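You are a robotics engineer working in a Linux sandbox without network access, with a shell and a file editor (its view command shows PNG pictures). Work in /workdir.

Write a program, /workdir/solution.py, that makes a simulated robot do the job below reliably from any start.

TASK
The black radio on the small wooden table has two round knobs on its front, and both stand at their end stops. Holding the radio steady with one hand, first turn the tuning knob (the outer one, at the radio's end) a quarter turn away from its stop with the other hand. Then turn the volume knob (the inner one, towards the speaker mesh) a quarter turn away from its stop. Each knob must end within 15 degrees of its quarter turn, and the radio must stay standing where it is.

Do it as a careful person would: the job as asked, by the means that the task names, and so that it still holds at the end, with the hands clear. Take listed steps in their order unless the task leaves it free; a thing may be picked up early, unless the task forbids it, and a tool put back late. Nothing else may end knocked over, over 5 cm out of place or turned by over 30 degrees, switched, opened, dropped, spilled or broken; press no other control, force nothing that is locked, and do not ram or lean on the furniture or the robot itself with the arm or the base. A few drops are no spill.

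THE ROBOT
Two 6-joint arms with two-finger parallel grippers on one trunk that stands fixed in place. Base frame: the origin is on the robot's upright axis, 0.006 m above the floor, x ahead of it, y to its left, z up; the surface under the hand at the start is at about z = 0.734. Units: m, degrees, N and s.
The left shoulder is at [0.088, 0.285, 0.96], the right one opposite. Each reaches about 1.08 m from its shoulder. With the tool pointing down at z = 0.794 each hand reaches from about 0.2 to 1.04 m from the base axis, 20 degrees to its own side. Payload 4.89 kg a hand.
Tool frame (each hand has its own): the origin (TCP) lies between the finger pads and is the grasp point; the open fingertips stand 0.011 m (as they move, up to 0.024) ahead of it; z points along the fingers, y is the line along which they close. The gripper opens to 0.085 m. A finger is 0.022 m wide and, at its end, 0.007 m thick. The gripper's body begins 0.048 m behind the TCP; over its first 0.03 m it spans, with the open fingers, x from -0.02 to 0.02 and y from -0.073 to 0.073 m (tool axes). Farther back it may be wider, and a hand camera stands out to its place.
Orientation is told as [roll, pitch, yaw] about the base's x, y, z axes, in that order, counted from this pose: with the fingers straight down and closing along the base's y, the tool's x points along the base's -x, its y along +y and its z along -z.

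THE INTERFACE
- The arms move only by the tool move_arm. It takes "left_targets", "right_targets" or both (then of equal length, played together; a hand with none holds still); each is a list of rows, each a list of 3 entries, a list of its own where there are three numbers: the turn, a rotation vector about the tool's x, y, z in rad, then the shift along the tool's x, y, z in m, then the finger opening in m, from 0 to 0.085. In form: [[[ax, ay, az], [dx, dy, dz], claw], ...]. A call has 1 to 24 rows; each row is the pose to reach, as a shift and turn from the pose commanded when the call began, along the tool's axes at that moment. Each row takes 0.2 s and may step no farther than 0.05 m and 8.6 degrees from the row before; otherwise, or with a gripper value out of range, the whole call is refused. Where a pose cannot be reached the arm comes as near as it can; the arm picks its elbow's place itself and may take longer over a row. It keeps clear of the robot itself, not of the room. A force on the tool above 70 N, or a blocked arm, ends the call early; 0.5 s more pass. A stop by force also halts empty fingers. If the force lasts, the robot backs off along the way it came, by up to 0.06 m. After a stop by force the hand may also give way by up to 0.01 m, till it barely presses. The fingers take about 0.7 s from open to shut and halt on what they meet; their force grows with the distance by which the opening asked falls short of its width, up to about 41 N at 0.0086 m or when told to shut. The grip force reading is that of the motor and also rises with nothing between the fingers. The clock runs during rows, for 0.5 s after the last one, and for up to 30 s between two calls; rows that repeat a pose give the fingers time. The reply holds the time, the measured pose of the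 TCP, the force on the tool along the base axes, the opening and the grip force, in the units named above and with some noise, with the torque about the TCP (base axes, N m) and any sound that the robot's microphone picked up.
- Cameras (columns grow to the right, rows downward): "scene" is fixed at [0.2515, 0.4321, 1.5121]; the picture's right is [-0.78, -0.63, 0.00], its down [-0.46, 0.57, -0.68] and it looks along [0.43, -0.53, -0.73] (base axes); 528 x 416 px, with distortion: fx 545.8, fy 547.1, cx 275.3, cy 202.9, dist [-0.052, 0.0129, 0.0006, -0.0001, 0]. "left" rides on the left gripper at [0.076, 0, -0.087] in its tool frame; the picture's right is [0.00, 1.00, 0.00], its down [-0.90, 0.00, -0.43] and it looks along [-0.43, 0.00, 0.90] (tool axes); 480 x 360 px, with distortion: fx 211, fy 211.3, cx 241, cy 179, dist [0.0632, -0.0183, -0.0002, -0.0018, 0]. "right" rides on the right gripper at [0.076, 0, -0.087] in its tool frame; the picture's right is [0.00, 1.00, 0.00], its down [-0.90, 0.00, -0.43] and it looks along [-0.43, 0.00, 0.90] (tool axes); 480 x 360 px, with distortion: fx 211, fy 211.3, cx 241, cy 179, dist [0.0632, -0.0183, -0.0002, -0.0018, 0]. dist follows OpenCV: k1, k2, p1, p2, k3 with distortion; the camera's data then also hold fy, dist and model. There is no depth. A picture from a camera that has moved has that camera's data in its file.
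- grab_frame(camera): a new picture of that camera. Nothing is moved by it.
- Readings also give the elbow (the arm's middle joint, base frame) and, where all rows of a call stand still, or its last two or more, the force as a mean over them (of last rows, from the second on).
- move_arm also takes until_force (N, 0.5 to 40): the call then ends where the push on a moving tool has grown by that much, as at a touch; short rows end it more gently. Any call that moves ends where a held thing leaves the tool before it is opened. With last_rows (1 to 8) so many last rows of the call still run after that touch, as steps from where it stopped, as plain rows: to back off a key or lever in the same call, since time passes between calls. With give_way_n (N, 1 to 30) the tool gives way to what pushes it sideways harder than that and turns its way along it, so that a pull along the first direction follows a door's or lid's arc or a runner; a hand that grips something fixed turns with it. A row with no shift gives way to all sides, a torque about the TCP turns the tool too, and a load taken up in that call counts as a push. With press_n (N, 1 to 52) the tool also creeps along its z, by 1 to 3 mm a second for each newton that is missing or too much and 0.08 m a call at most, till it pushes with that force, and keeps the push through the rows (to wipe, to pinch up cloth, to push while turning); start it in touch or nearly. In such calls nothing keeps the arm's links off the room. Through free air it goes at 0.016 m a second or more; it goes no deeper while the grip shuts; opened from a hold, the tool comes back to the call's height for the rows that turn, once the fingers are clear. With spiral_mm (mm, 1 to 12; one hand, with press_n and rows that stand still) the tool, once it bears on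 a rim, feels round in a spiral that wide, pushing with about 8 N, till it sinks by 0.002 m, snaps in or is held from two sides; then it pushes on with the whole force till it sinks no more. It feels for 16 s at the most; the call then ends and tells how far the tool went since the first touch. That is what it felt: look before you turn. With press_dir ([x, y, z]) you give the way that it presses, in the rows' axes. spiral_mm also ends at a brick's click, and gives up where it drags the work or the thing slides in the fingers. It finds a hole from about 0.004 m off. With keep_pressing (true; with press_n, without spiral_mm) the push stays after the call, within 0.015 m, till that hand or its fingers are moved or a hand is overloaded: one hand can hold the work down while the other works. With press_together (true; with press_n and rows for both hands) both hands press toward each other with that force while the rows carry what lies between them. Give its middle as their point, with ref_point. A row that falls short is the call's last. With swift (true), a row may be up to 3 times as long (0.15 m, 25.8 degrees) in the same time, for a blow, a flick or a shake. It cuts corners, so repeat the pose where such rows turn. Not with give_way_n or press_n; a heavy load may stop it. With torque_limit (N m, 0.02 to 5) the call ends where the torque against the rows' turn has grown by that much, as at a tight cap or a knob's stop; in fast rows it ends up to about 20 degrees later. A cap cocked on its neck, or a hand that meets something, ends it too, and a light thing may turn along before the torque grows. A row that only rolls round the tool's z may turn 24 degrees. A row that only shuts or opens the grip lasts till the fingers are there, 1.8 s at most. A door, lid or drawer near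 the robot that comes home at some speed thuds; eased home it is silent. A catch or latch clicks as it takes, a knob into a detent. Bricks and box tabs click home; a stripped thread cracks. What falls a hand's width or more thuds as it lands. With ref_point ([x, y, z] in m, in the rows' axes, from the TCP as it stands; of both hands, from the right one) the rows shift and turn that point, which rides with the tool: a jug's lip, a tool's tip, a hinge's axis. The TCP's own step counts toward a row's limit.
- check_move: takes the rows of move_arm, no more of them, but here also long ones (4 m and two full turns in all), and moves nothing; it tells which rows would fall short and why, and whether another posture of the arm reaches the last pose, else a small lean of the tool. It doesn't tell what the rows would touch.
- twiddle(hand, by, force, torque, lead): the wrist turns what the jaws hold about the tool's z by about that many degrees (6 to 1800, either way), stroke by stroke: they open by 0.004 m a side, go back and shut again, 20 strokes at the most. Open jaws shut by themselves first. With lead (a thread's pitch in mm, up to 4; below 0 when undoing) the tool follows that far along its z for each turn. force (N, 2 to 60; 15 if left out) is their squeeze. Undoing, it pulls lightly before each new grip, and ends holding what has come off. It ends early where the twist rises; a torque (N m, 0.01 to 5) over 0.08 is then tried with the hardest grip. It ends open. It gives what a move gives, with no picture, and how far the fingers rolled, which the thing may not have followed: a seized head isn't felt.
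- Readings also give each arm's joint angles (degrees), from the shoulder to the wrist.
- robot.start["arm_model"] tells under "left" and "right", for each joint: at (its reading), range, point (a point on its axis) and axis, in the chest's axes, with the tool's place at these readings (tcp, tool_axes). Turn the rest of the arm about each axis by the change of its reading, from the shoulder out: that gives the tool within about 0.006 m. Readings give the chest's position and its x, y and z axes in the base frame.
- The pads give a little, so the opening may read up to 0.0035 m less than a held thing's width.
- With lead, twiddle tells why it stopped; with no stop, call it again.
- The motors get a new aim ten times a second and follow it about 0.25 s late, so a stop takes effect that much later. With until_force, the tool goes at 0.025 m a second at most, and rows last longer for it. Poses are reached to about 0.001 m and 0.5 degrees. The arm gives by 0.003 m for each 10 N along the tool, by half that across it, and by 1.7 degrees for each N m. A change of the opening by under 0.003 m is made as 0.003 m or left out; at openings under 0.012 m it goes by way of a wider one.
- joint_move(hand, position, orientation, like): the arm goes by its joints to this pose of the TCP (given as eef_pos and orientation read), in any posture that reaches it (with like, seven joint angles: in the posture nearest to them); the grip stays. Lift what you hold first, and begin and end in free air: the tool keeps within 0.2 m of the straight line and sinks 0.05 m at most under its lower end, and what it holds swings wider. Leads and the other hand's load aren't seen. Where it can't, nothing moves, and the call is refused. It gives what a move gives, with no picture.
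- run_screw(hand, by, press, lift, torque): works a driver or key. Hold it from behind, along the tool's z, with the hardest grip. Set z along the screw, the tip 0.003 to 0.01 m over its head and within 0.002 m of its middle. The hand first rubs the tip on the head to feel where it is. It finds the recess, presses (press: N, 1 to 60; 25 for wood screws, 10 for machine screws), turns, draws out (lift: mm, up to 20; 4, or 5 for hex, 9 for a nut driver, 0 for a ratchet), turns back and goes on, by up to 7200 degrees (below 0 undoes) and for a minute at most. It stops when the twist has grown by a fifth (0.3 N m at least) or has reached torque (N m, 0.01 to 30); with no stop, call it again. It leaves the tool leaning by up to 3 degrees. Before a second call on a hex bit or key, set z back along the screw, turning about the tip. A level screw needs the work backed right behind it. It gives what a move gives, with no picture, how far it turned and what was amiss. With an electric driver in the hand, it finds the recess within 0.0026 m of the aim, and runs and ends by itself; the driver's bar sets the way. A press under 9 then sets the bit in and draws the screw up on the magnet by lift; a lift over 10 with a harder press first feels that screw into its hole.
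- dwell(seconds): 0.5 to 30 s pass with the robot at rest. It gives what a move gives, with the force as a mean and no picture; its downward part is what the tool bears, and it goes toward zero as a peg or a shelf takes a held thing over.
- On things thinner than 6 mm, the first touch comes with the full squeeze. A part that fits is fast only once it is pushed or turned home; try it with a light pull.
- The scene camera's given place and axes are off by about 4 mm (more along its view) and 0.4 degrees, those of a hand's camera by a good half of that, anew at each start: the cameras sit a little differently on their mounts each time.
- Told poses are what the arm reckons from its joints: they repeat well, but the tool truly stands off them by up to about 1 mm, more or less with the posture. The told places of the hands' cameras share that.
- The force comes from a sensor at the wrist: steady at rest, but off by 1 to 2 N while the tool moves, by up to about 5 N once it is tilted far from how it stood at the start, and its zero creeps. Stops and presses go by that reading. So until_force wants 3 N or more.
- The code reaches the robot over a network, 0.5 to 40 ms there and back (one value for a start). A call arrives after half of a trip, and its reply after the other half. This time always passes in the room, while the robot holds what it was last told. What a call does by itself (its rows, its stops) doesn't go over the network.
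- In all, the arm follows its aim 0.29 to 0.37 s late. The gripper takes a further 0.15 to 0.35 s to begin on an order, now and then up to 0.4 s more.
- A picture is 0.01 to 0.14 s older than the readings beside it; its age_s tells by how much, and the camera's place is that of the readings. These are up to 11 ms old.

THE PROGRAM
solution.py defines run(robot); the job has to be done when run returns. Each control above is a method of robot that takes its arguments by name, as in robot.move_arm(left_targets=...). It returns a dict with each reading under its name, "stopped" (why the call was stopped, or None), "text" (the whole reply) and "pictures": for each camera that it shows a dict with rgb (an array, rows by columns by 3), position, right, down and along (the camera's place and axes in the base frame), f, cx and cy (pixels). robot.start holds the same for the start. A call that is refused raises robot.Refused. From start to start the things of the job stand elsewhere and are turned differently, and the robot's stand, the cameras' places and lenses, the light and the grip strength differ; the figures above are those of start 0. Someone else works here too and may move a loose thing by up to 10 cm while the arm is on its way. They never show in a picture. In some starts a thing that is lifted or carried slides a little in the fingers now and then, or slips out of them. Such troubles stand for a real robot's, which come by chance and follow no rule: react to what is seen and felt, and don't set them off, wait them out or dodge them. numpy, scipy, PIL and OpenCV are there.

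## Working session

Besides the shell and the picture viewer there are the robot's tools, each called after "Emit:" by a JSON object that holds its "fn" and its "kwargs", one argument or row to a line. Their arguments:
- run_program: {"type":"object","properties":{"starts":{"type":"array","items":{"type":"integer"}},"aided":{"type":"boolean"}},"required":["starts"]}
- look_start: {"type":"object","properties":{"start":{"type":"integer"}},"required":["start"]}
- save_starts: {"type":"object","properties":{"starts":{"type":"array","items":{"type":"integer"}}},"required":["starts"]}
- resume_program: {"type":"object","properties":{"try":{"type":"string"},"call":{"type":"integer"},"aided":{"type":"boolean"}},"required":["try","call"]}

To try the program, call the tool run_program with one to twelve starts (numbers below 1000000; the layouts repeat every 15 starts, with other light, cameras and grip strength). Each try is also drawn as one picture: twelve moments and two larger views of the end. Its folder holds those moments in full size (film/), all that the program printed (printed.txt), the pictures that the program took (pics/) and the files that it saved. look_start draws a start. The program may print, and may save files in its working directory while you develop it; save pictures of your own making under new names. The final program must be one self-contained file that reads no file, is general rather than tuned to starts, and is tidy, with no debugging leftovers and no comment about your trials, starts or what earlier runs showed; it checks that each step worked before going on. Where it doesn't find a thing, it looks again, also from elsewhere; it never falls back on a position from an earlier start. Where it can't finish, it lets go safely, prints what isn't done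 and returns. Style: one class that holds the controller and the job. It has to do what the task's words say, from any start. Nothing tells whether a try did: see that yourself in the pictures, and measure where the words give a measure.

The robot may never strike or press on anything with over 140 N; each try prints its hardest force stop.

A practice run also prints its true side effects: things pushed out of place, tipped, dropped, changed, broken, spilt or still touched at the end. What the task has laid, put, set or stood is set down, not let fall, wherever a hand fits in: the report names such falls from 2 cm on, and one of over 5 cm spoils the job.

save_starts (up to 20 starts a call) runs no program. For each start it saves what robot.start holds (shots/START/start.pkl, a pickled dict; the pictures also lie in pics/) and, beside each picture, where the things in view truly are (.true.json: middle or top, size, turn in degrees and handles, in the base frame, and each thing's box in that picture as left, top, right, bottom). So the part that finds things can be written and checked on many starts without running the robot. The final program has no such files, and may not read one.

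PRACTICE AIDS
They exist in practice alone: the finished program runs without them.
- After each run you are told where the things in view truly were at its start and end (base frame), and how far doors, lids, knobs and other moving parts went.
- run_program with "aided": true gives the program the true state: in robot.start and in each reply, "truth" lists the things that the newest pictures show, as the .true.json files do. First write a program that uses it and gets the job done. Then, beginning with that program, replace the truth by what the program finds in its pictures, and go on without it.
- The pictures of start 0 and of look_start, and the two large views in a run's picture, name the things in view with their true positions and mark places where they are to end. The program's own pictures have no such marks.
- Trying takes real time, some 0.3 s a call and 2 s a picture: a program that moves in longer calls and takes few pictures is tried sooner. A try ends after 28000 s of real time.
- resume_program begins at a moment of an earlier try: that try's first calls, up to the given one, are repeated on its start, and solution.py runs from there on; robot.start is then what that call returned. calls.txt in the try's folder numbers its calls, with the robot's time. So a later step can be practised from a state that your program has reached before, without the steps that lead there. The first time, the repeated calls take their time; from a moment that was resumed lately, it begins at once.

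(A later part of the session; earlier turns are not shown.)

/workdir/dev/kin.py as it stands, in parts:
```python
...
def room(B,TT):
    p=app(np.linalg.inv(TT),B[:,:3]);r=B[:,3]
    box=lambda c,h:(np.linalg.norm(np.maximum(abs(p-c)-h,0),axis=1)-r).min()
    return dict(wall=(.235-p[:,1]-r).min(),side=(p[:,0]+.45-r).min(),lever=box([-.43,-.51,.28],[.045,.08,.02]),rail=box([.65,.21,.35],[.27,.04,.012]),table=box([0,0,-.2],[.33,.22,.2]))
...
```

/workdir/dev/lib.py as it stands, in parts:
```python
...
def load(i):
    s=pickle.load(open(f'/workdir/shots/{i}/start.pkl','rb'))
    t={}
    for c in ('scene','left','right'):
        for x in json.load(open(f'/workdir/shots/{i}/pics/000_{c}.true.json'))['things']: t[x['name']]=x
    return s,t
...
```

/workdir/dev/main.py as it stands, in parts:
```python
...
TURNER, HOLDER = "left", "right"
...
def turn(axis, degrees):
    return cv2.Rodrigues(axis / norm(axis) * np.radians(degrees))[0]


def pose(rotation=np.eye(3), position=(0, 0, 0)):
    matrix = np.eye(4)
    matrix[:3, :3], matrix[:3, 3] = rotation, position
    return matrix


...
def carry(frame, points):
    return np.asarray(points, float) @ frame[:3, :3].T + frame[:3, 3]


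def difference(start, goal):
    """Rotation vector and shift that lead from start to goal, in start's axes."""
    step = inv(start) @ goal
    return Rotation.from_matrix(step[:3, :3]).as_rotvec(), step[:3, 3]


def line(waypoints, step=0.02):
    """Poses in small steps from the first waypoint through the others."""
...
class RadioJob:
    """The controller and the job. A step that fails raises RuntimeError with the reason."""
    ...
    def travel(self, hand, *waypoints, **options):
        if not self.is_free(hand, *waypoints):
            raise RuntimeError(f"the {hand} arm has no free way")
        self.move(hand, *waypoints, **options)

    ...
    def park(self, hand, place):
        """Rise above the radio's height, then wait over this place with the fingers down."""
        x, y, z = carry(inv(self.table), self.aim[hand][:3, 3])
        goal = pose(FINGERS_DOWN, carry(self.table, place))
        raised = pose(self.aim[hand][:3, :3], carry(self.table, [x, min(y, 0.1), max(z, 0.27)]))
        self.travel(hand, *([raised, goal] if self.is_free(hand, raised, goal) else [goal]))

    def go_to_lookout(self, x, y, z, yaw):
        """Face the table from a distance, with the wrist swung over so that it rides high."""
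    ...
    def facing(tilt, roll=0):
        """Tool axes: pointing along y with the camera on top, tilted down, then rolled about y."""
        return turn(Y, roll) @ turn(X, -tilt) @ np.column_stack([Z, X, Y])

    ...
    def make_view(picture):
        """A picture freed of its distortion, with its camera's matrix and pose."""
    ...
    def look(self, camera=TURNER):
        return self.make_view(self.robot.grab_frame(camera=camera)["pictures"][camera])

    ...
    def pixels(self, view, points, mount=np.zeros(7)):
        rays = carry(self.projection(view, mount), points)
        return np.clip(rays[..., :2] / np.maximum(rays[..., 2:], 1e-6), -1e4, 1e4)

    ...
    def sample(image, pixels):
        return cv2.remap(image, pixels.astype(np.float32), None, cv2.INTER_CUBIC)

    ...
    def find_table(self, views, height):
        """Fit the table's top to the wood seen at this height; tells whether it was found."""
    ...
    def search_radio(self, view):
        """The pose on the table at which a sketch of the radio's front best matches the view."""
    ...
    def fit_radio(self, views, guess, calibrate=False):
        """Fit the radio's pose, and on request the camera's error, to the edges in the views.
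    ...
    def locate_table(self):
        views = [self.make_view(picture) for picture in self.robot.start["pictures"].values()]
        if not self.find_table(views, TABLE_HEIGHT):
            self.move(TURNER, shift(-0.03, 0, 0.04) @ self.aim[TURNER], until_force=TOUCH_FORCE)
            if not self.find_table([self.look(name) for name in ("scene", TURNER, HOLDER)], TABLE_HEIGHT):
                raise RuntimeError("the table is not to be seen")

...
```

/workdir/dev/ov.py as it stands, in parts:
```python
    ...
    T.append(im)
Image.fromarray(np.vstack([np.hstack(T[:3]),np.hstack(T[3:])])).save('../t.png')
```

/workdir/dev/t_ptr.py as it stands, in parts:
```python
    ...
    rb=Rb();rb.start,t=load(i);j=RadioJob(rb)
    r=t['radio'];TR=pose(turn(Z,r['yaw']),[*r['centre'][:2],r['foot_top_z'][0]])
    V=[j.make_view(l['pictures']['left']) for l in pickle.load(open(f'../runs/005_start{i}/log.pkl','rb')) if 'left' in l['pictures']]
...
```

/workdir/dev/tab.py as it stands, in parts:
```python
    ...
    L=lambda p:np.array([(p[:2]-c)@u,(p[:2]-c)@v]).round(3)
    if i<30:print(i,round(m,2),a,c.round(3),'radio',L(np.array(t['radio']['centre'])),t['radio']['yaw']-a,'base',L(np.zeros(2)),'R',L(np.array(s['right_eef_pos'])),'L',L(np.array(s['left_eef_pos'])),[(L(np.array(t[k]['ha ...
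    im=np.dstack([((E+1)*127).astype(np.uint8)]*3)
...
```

Emit:
{"fn": "run_program", "kwargs": {
  "starts": [0,9,5]
}}

```text
start 0: the program ran to its end; ended at 95 s after 53 calls; force stops 0; side effects: none; picture: runs/006_start0/film.png
truly, at the start (base frame, m): radio middle [0.734, 0.01, 0.829], turned -152.0 degrees; radio tuning knob middle [0.623, 0.01, 0.789], turned to 0.0 degrees (shut 0.0, open 270.0); radio volume knob middle [0.664, 0.032, 0.789], turned to 0.0 degrees (shut 0.0, open 270.0); back door middle [0.59, 0.776, 0.992], turned to 0.0 degrees (shut 0.0, open 100.0)
truly, at the end (base frame, m): radio middle [0.734, 0.01, 0.829], turned -152.0 degrees; radio tuning knob middle [0.623, 0.009, 0.789], turned to 90.0 degrees (shut 0.0, open 270.0); radio volume knob middle [0.664, 0.031, 0.789], turned to 90.0 degrees (shut 0.0, open 270.0)
truly, parts that move: radio tuning knob turns from 0 (shut) to 270 (open) degrees: 0 at the start, 0 to 90.3 on the way, 90 at the end; radio volume knob turns from 0 (shut) to 270 (open) degrees: 0 at the start, 0 to 90.1 on the way, 90 at the end; back door turns from 0 (shut) to 100 (open) degrees: 0 at the start, 0 to 0 on the way, 0 at the end
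Done: tuning knob turned by 85 degrees, volume knob turned by 85 degrees

start 9: the program ran to its end; ended at 91 s after 53 calls; force stops 0; side effects: none; picture: runs/006_start9/film.png
truly, at the start (base frame, m): radio middle [0.852, -0.086, 0.841], turned -130.0 degrees; radio tuning knob middle [0.749, -0.129, 0.801], turned to 0.0 degrees (shut 0.0, open 270.0); radio volume knob middle [0.78, -0.093, 0.801], turned to 0.0 degrees (shut 0.0, open 270.0)
truly, at the end (base frame, m): radio middle [0.853, -0.086, 0.841], turned -130.0 degrees; radio tuning knob middle [0.75, -0.129, 0.801], turned to 90.0 degrees (shut 0.0, open 270.0); radio volume knob middle [0.78, -0.093, 0.801], turned to 89.8 degrees (shut 0.0, open 270.0)
truly, parts that move: radio tuning knob turns from 0 (shut) to 270 (open) degrees: 0 at the start, 0 to 90 on the way, 90 at the end; radio volume knob turns from 0 (shut) to 270 (open) degrees: 0 at the start, 0 to 89.8 on the way, 89.8 at the end
Done: tuning knob turned by 88 degrees, volume knob turned by 85 degrees

start 5: the program ran to its end; ended at 7 s after 5 calls; force stops 5, the hardest at 130 N; side effects: none; picture: runs/006_start5/film.png
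truly, at the start (base frame, m): radio middle [0.759, -0.214, 0.838], turned -138.0 degrees; radio tuning knob middle [0.651, -0.241, 0.798], turned to 0.0 degrees (shut 0.0, open 270.0); radio volume knob middle [0.686, -0.21, 0.798], turned to 0.0 degrees (shut 0.0, open 270.0)
truly, at the end (base frame, m): radio middle [0.759, -0.214, 0.838], turned -138.0 degrees; radio tuning knob middle [0.651, -0.241, 0.798], turned to 0.0 degrees (shut 0.0, open 270.0); radio volume knob middle [0.686, -0.21, 0.798], turned to 0.0 degrees (shut 0.0, open 270.0)
truly, parts that move: radio tuning knob turns from 0 (shut) to 270 (open) degrees: 0 at the start, 0 to 0 on the way, 0 at the end; radio volume knob turns from 0 (shut) to 270 (open) degrees: 0 at the start, 0 to 0 on the way, 0 at the end
Interrupted: the right hand did not get through: stopped in row 5 (right hand): the force on the tool passed its limit at 96 N (the readings are from after the stop); the commanded pose is now the measured one.
Interrupted: the right hand did not get through: stopped in row 4 (right hand): the force on the tool passed its limit at 110 N (the readings are from after the stop); the commanded pose is now the measured one.
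Interrupted: the right hand did not get through: stopped in row 4 (right hand): the force on the tool passed its limit at 130 N (the readings are from after the stop); the commanded pose is now the measured one.
Interrupted: the right hand did not get through: stopped in row 4 (right hand): the force on the tool passed its limit at 108 N (the readings are from after the stop); the commanded pose is now the measured one.
Interrupted: the right hand did not get through: stopped in row 3 (right hand): the force on the tool passed its limit at 125 N (the readings are from after the stop); the commanded pose is now the measured one.
Not done: the tuning knob's quarter turn, the volume knob's quarter turn
```

```bash
cd /workdir; cut -c1-150 runs/006_start5/trace.txt; echo; cat runs/006_start9/trace.txt | tail -n +9; echo;  sed -n 10,24p runs/006_start0/trace.txt
```

```text
1.6 R park/locate_radio w 0.0851 0.0858 LF 0.4 0.2 1.0 LT -0.03 0.07 -0.01 RF 4.6 -2.1 1.4 RT 0.03 0.23 0.15 stopped in row 5 (right hand): the force 
3.1 R park/locate_radio w 0.0851 0.0858 LF 0.0 -0.2 0.7 LT 0.01 0.01 -0.01 RF 6.9 -5.0 -0.5 RT 0.09 0.30 0.30 stopped in row 4 (right hand): the force
4.8 R park/locate_radio w 0.0851 0.0858 LF -0.5 1.1 -0.3 LT -0.14 -0.07 0.00 RF 6.4 -6.8 -1.8 RT 0.22 0.15 0.29 stopped in row 4 (right hand): the for
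6.3 R park/locate_radio w 0.0851 0.0858 LF 0.0 0.5 0.1 LT -0.07 0.01 0.00 RF 3.8 -9.7 -1.9 RT 0.32 0.13 0.17 stopped in row 4 (right hand): the force 
7.4 R park/locate_radio w 0.0851 0.0858 LF 0.1 0.0 -0.6 LT 0.04 0.02 0.00 RF 10.2 -3.2 -0.6 RT 0.09 0.29 0.48 stopped in row 3 (right hand): the force

31.4 R take_handle/work w 0.036 0.036 LF 3.2 -2.9 2.7 LT -0.26 0.24 0.40 RF -0.9 0.4 0.7 RT -0.13 -0.10 -0.05  
34.6 R take_handle/work w 0.036 0.036 LF 3.2 -2.8 2.7 LT -0.28 0.25 0.42 RF -0.6 1.5 0.1 RT -0.20 -0.07 -0.03  
37.5 R take_handle/work w 0.036 0.036 LF 3.4 -3.0 2.5 LT -0.24 0.24 0.43 RF -1.0 0.9 0.4 RT -0.15 -0.13 -0.07  
39.3 R set_jaws/take_handle w 0.036 0.0116 LF 3.1 -2.9 2.9 LT -0.30 0.23 0.39 RF -0.1 0.1 0.6 RT -0.25 -0.03 0.03  
40.5 R set_jaws/take_handle w 0.036 0.0116 LF 3.3 -3.0 2.9 LT -0.30 0.25 0.42 RF 0.3 -0.0 0.6 RT -0.24 0.11 0.14  
41.8 L measure_knob/turn_knob w 0.036 0.0116 LF 3.1 -3.0 2.4 LT -0.23 0.23 0.39 RF 0.2 0.3 0.7 RT -0.24 0.12 0.18  
44.5 L stroke/turn_knob w 0.036 0.0116 LF 4.2 -3.3 2.9 LT -0.37 0.32 0.61 RF -0.4 0.0 0.8 RT -0.26 -0.06 0.00  
47.1 L stroke/turn_knob w 0.036 0.0116 LF 3.5 -4.0 3.3 LT -0.39 0.31 0.54 RF 0.5 -0.1 0.5 RT -0.22 0.08 0.10  
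48.9 L set_jaws/stroke w 0.0272 0.0116 LF 4.0 -4.2 3.1 LT -0.26 0.33 0.61 RF -0.4 0.3 0.6 RT -0.23 -0.05 0.01  
50.1 L set_jaws/stroke w 0.0272 0.0116 LF 3.9 -4.0 3.3 LT -0.31 0.29 0.54 RF 0.2 -0.1 0.8 RT -0.27 0.05 0.09  
55.6 L stroke/turn_knob w 0.0272 0.0116 LF 3.9 -3.1 2.8 LT -0.44 0.12 0.15 RF -0.4 -1.0 0.6 RT -0.29 -0.05 -0.09  ['heard: click']
57.0 L set_jaws/release w 0.0364 0.0116 LF 3.5 -3.9 3.0 LT -0.30 0.10 0.32 RF -1.5 -0.1 0.6 RT -0.25 -0.12 -0.10  
58.6 L release/stroke w 0.0364 0.0116 LF 3.0 -3.5 2.0 LT -0.19 0.13 0.26 RF -0.7 -0.4 0.7 RT -0.27 -0.20 -0.24  
61.2 L measure_knob/turn_knob w 0.0364 0.0116 LF 4.7 -3.4 3.3 LT -0.34 0.30 0.58 RF -1.3 0.0 0.8 RT -0.22 0.09 0.16  
62.5 L measure_knob/turn_knob w 0.0364 0.0116 LF 4.1 -3.3 2.7 LT -0.27 0.27 0.51 RF -0.9 -0.3 0.7 RT -0.30 -0.22 -0.26  
65.1 L stroke/turn_knob w 0.0364 0.0116 LF 4.3 -4.4 2.2 LT -0.24 0.31 0.64 RF -1.3 -0.0 0.6 RT -0.25 -0.11 -0.08  
67.8 L stroke/turn_knob w 0.0364 0.0116 LF 4.8 -3.3 3.9 LT -0.49 0.36 0.69 RF -0.8 -0.4 0.6 RT -0.26 -0.20 -0.25  
69.4 L set_jaws/stroke w 0.0272 0.0116 LF 5.4 -3.7 4.1 LT -0.30 0.35 0.67 RF -0.9 0.5 0.6 RT -0.22 0.11 0.18  
70.6 L set_jaws/stroke w 0.0272 0.0116 LF 5.2 -4.0 4.3 LT -0.42 0.34 0.65 RF -0.4 -0.2 0.5 RT -0.22 0.12 0.16  
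76.0 L stroke/turn_knob w 0.0272 0.0116 LF 2.9 -3.3 3.4 LT -0.53 0.08 0.01 RF -0.7 -1.1 0.6 RT -0.28 -0.18 -0.26  ['heard: click']
77.6 L set_jaws/release w 0.0364 0.0116 LF 2.2 -4.0 3.3 LT -0.36 0.05 0.15 RF -0.4 -0.2 0.5 RT -0.25 -0.05 -0.09  
79.5 L release/stroke w 0.0364 0.0116 LF 3.0 -2.7 1.8 LT -0.19 0.13 0.29 RF -0.3 -0.1 0.6 RT -0.25 0.01 -0.01  
82.1 L measure_knob/turn_knob w 0.0364 0.0116 LF 2.9 -3.0 2.3 LT -0.22 0.23 0.35 RF -0.8 0.1 0.7 RT -0.22 0.11 0.17  
83.7 R set_jaws/release w 0.0364 0.036 LF 2.9 -3.0 2.3 LT -0.22 0.23 0.35 RF -0.1 0.8 0.3 RT -0.12 -0.01 0.01  
87.0 R release/work w 0.0364 0.036 LF 3.2 -3.3 2.7 LT -0.28 0.24 0.40 RF -0.5 0.6 0.1 RT -0.10 -0.06 -0.03  
88.2 L measure_knob/work w 0.0364 0.036 LF 3.2 -3.1 2.4 LT -0.24 0.24 0.39 RF -0.7 0.7 0.0 RT -0.09 -0.08 -0.04  
89.4 L measure_knob/work w 0.0364 0.036 LF 2.6 -3.2 1.9 LT -0.17 0.21 0.32 RF -0.4 0.8 0.0 RT -0.12 -0.05 -0.02  
91.3 L withdraw/run w 0.0364 0.036 LF 4.1 -3.8 2.4 LT -0.19 0.24 0.48 RF 0.4 0.6 0.0 RT -0.10 0.04 0.05  

36.0 R take_handle/work w 0.0364 0.036 LF 1.1 1.7 1.9 LT -0.27 0.04 0.17 RF 0.1 0.5 0.2 RT -0.08 0.01 0.01  
38.9 R take_handle/work w 0.0364 0.036 LF 1.8 1.2 1.6 LT -0.23 0.06 0.26 RF 0.7 0.5 0.8 RT -0.07 0.10 0.01  
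40.8 R set_jaws/take_handle w 0.0364 0.0115 LF 1.2 1.5 1.6 LT -0.24 0.04 0.19 RF 0.7 -2.1 0.9 RT -0.01 0.14 -0.05  
42.1 R set_jaws/take_handle w 0.0364 0.0115 LF 1.3 1.2 1.8 LT -0.25 0.05 0.19 RF 0.3 -1.8 0.8 RT -0.03 0.11 -0.05  
43.5 L measure_knob/turn_knob w 0.0364 0.0115 LF 1.2 1.8 1.0 LT -0.17 0.04 0.16 RF 0.1 -2.0 1.4 RT -0.03 -0.14 -0.06  
46.2 L stroke/turn_knob w 0.0364 0.0115 LF 0.3 1.5 1.0 LT -0.14 0.01 0.03 RF 1.2 -2.0 0.9 RT 0.01 0.27 -0.06  
48.9 L stroke/turn_knob w 0.0364 0.0115 LF 0.9 1.0 1.7 LT -0.23 0.05 0.09 RF 1.3 -2.0 0.5 RT 0.01 0.30 -0.05  
50.8 L set_jaws/stroke w 0.0273 0.0115 LF 1.3 1.0 2.1 LT -0.25 0.04 0.09 RF 0.3 -1.8 0.7 RT -0.02 0.24 -0.06  
52.0 L set_jaws/stroke w 0.0273 0.0115 LF 1.4 0.6 1.5 LT -0.13 0.05 0.12 RF 0.2 -1.8 0.5 RT -0.04 0.02 -0.07  
57.5 L stroke/turn_knob w 0.0273 0.0115 LF 2.4 1.9 1.9 LT -0.36 -0.01 0.31 RF 1.5 -2.3 -0.1 RT -0.06 0.11 -0.05  ['heard: click']
59.2 L set_jaws/release w 0.0364 0.0115 LF 1.9 1.9 1.2 LT -0.20 0.01 0.33 RF 0.9 -1.8 -0.2 RT 0.01 0.41 -0.03  
60.9 L release/stroke w 0.0364 0.0115 LF 1.7 1.8 1.6 LT -0.26 0.04 0.30 RF 1.5 -1.7 -0.1 RT -0.05 0.14 -0.04  
63.6 L measure_knob/turn_knob w 0.0364 0.0115 LF 1.1 1.5 1.0 LT -0.15 0.06 0.17 RF 1.8 -1.7 -0.1 RT -0.03 0.31 -0.04  
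64.9 L measure_knob/turn_knob w 0.0364 0.0115 LF 1.0 1.7 0.9 LT -0.16 0.05 0.16 RF 0.4 -1.4 -0.4 RT -0.04 0.22 -0.04  
67.7 L stroke/turn_knob w 0.0364 0.0115 LF 0.6 1.6 2.2 LT -0.28 0.06 0.05 RF 0.0 -1.8 0.1 RT -0.04 -0.29 -0.05  
```

View /workdir/runs/006_start5/film.png

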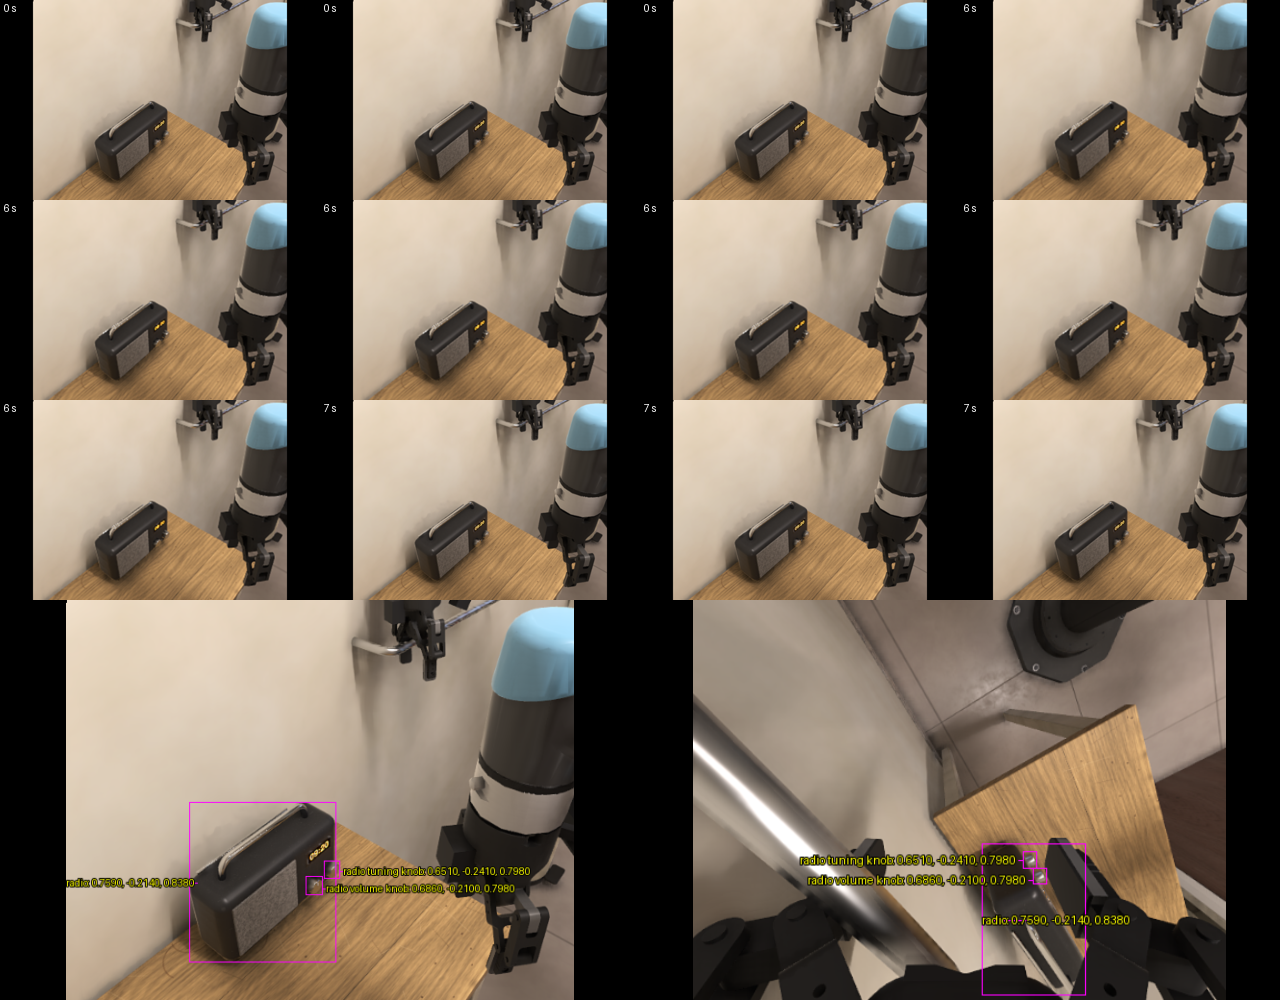

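```bash
cd /workdir/dev; cat main.py > ../solution.py; cat >> ../solution.py <<'E'

def run(robot):
    import pickle
    j=RadioJob(robot);j.locate_table()
    j.park(HOLDER,[0.28,0.02,0.33]);j.go_to_lookout(0.03,-0.3,0.27,8)
    v=j.look();j.fit_radio([v],j.search_radio(v));j.find_table([v,j.look(HOLDER)],j.radio[2,3]);V=[]
    for p,yaw,tilt in (((0.05,-.25,.42),0,-25),((0.10,-.25,.42),-20,-30),((-.05,-.3,.4),45,-20),((-.1,-.4,.3),75,-10),((-.15,-.28,.3),80,-10)):
        j.travel(TURNER,j.table@pose(turn(Z,yaw)@j.facing(tilt),p));V.append(j.look())
    pickle.dump((j.table,V),open('room.pkl','wb'))
E
```

```text
(no output)
```

Emit:
{"fn": "run_program", "kwargs": {
  "starts": [7]
}}

```text
start 7: the program ran to its end; ended at 24 s after 15 calls; force stops 0; side effects: none; picture: runs/007_start7/film.png
truly, at the start (base frame, m): radio middle [0.659, -0.033, 0.84], turned -128.0 degrees; radio tuning knob middle [0.558, -0.079, 0.8], turned to 0.0 degrees (shut 0.0, open 270.0); radio volume knob middle [0.587, -0.042, 0.8], turned to 0.0 degrees (shut 0.0, open 270.0)
truly, at the end (base frame, m): radio middle [0.659, -0.033, 0.84], turned -128.0 degrees; radio tuning knob middle [0.558, -0.079, 0.8], turned to 0.0 degrees (shut 0.0, open 270.0); radio volume knob middle [0.587, -0.042, 0.8], turned to 0.0 degrees (shut 0.0, open 270.0); back door lever middle [0.612, 0.745, 1.025], turned to -0.0 degrees (shut 0.0, open 40.0)
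truly, parts that move: radio tuning knob turns from 0 (shut) to 270 (open) degrees: 0 at the start, 0 to 0 on the way, 0 at the end; radio volume knob turns from 0 (shut) to 270 (open) degrees: 0 at the start, 0 to 0 on the way, 0 at the end; back door lever turns from 0 (shut) to 40 (open) degrees: -0 at the start, -0 to -0 on the way, -0 at the end
```

```bash
cd /workdir/dev; cat > room.py <<'E'
from main import *
import pickle,glob
from PIL import Image
T,V=pickle.load(open(glob.glob('../runs/*/room.pkl')[0],'rb'));j=RadioJob.__new__(RadioJob)
def rect(v,f,a0,a1):
    A,H=np.meshgrid(np.linspace(a0,a1,520),np.linspace(1.2,-.1,520));im=j.sample(v['rgb'],j.pixels(v,carry(T,f(A,H)))).clip(0,255).astype(np.uint8)
    for a in np.arange(-1.5,1.5,.1):
        u=int((a-a0)/(a1-a0)*519);cv2.line(im,(u,0),(u,8),(0,255,0));cv2.putText(im,f'{a*10:.0f}',(u-5,20),0,.35,(0,255,0))
        w=int((1.2-a)/1.3*519);cv2.line(im,(0,w),(8,w),(0,255,0));cv2.putText(im,f'{a*10:.0f}',(10,w+4),0,.35,(0,255,0))
    return im
b=lambda A,H:np.dstack([A,0*A+.24,H]);s=lambda A,H:np.dstack([0*A-.455,A,H])
Image.fromarray(np.vstack([np.hstack([rect(V[2],b,-.7,.6),rect(V[0],b,-.1,1.2),rect(V[1],b,-.1,1.2)]),np.hstack([rect(V[k],s,-1.,.3) for k in (2,3,4)])])).save('../t.png')
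E
python3 room.py
```

```text
(no output)
```

View /workdir/t.png

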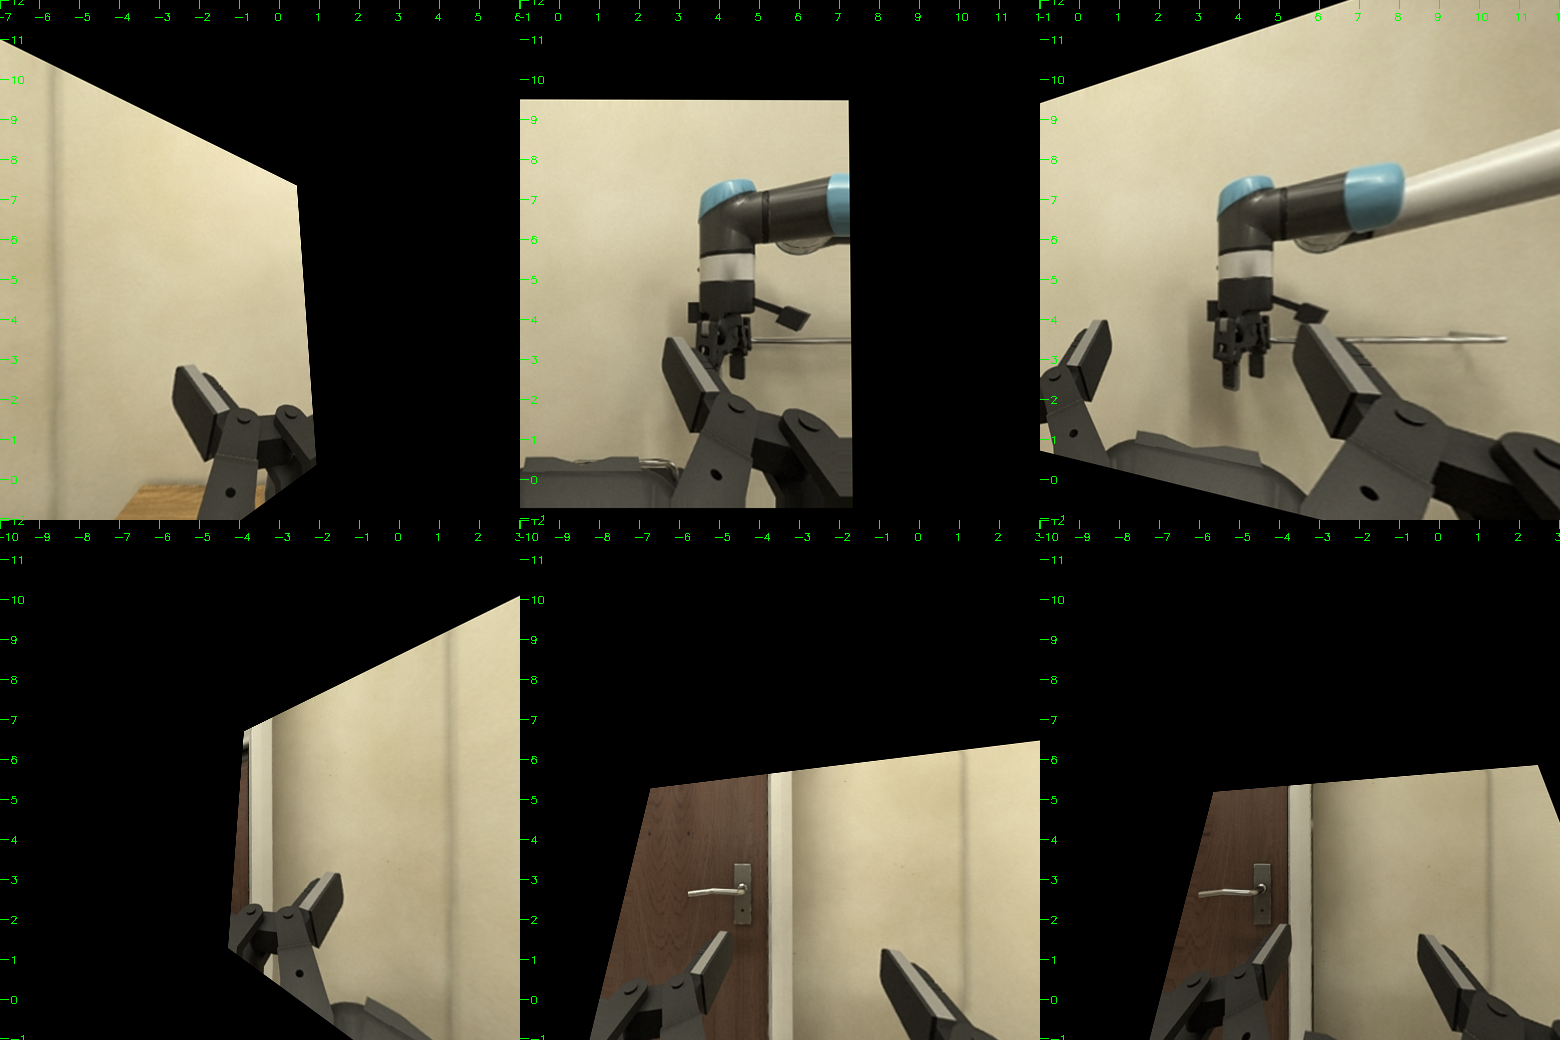

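```bash
cd /workdir/dev; cat > room2.py <<'E'
from main import *
import pickle,glob
from lib import load
from PIL import Image
class Rb: pass
A=[];B=[];C=[];S=[];TT={}
for i in range(60):
    rb=Rb();rb.start,t=load(i);j=RadioJob(rb);V={c:j.make_view(p) for c,p in rb.start['pictures'].items()}
    j.find_table(list(V.values()),t['radio']['foot_top_z'][0]);T=j.table;TT[i]=T
    j.find_table(list(V.values()),.74);d=difference(T,j.table)
    S.append(np.r_[carry(inv(T),rb.start['right_eef_pos']),carry(inv(T),rb.start['left_eef_pos']),d[1][:2]])
    def crop(v,P,c):
        p=j.pixels(v,carry(T,c));h,w=v['grey'].shape
        if 0<p[0]<w and 0<p[1]<h:
            im=j.sample(v['rgb'],j.pixels(v,carry(T,P))).clip(0,255).astype(np.uint8);cv2.putText(im,f"{i} {carry(inv(T),v['pose'][:3,3]).round(2)}",(2,12),0,.4,(0,255,0));im[100,::4]=(0,255,0);im[::4,100]=(0,255,0);return [im]
        return []
    U,H=np.meshgrid(np.linspace(-.2,.2,200),np.linspace(.2,-.2,200))
    A+=crop(V['scene'],np.dstack([U+.6,0*U+.24,H+.62]),[.6,.24,.58])
    B+=crop(V['scene'],np.dstack([U/2+.42,0*U+.165,H/2+.35]),[.42,.17,.36])
    C+=crop(V['right'],np.dstack([U/2+.42,H/2+.165,0*U+.35]),[.42,.165,.35])
pickle.dump(TT,open('tt.pkl','wb'))
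np.set_printoptions(suppress=True,precision=3);S=np.array(S);print(S.min(0),S.max(0),S.mean(0),S.std(0),sep='\n');print(len(A),len(B),len(C))
print([(i,S[i,:3]) for i in range(60) if S[i,0]>.32 and S[i,1]>.07])
print(np.array([np.ptp([TT[i+15*k][:2,3] for k in range(4)],axis=0) for i in range(15)]).T)
L=A[:14]+B[:14]+C[:4];L+=[0*L[0]]*(-len(L)%8)
Image.fromarray(np.vstack([np.hstack(L[k:k+8]) for k in range(0,len(L),8)])).save('../t.png')
E
python3 room2.py
```

```text
[ 0.095 -0.096  0.217 -0.308 -0.513  0.215 -0.003 -0.009]
[ 0.466  0.148  0.321  0.059 -0.137  0.323  0.003  0.009]
[ 0.278  0.023  0.269 -0.107 -0.29   0.274 -0.     0.   ]
[0.093 0.055 0.03  0.093 0.096 0.029 0.001 0.005]
4 42 1
[(5, array([0.44 , 0.148, 0.321])), (9, array([0.328, 0.088, 0.286])), (43, array([0.33 , 0.104, 0.254]))]
[[0.012 0.006 0.008 0.007 0.005 0.002 0.007 0.006 0.007 0.011 0.005 0.013
  0.005 0.004 0.006]
 [0.008 0.009 0.004 0.011 0.004 0.003 0.01  0.005 0.005 0.018 0.011 0.012
  0.012 0.011 0.006]]
```

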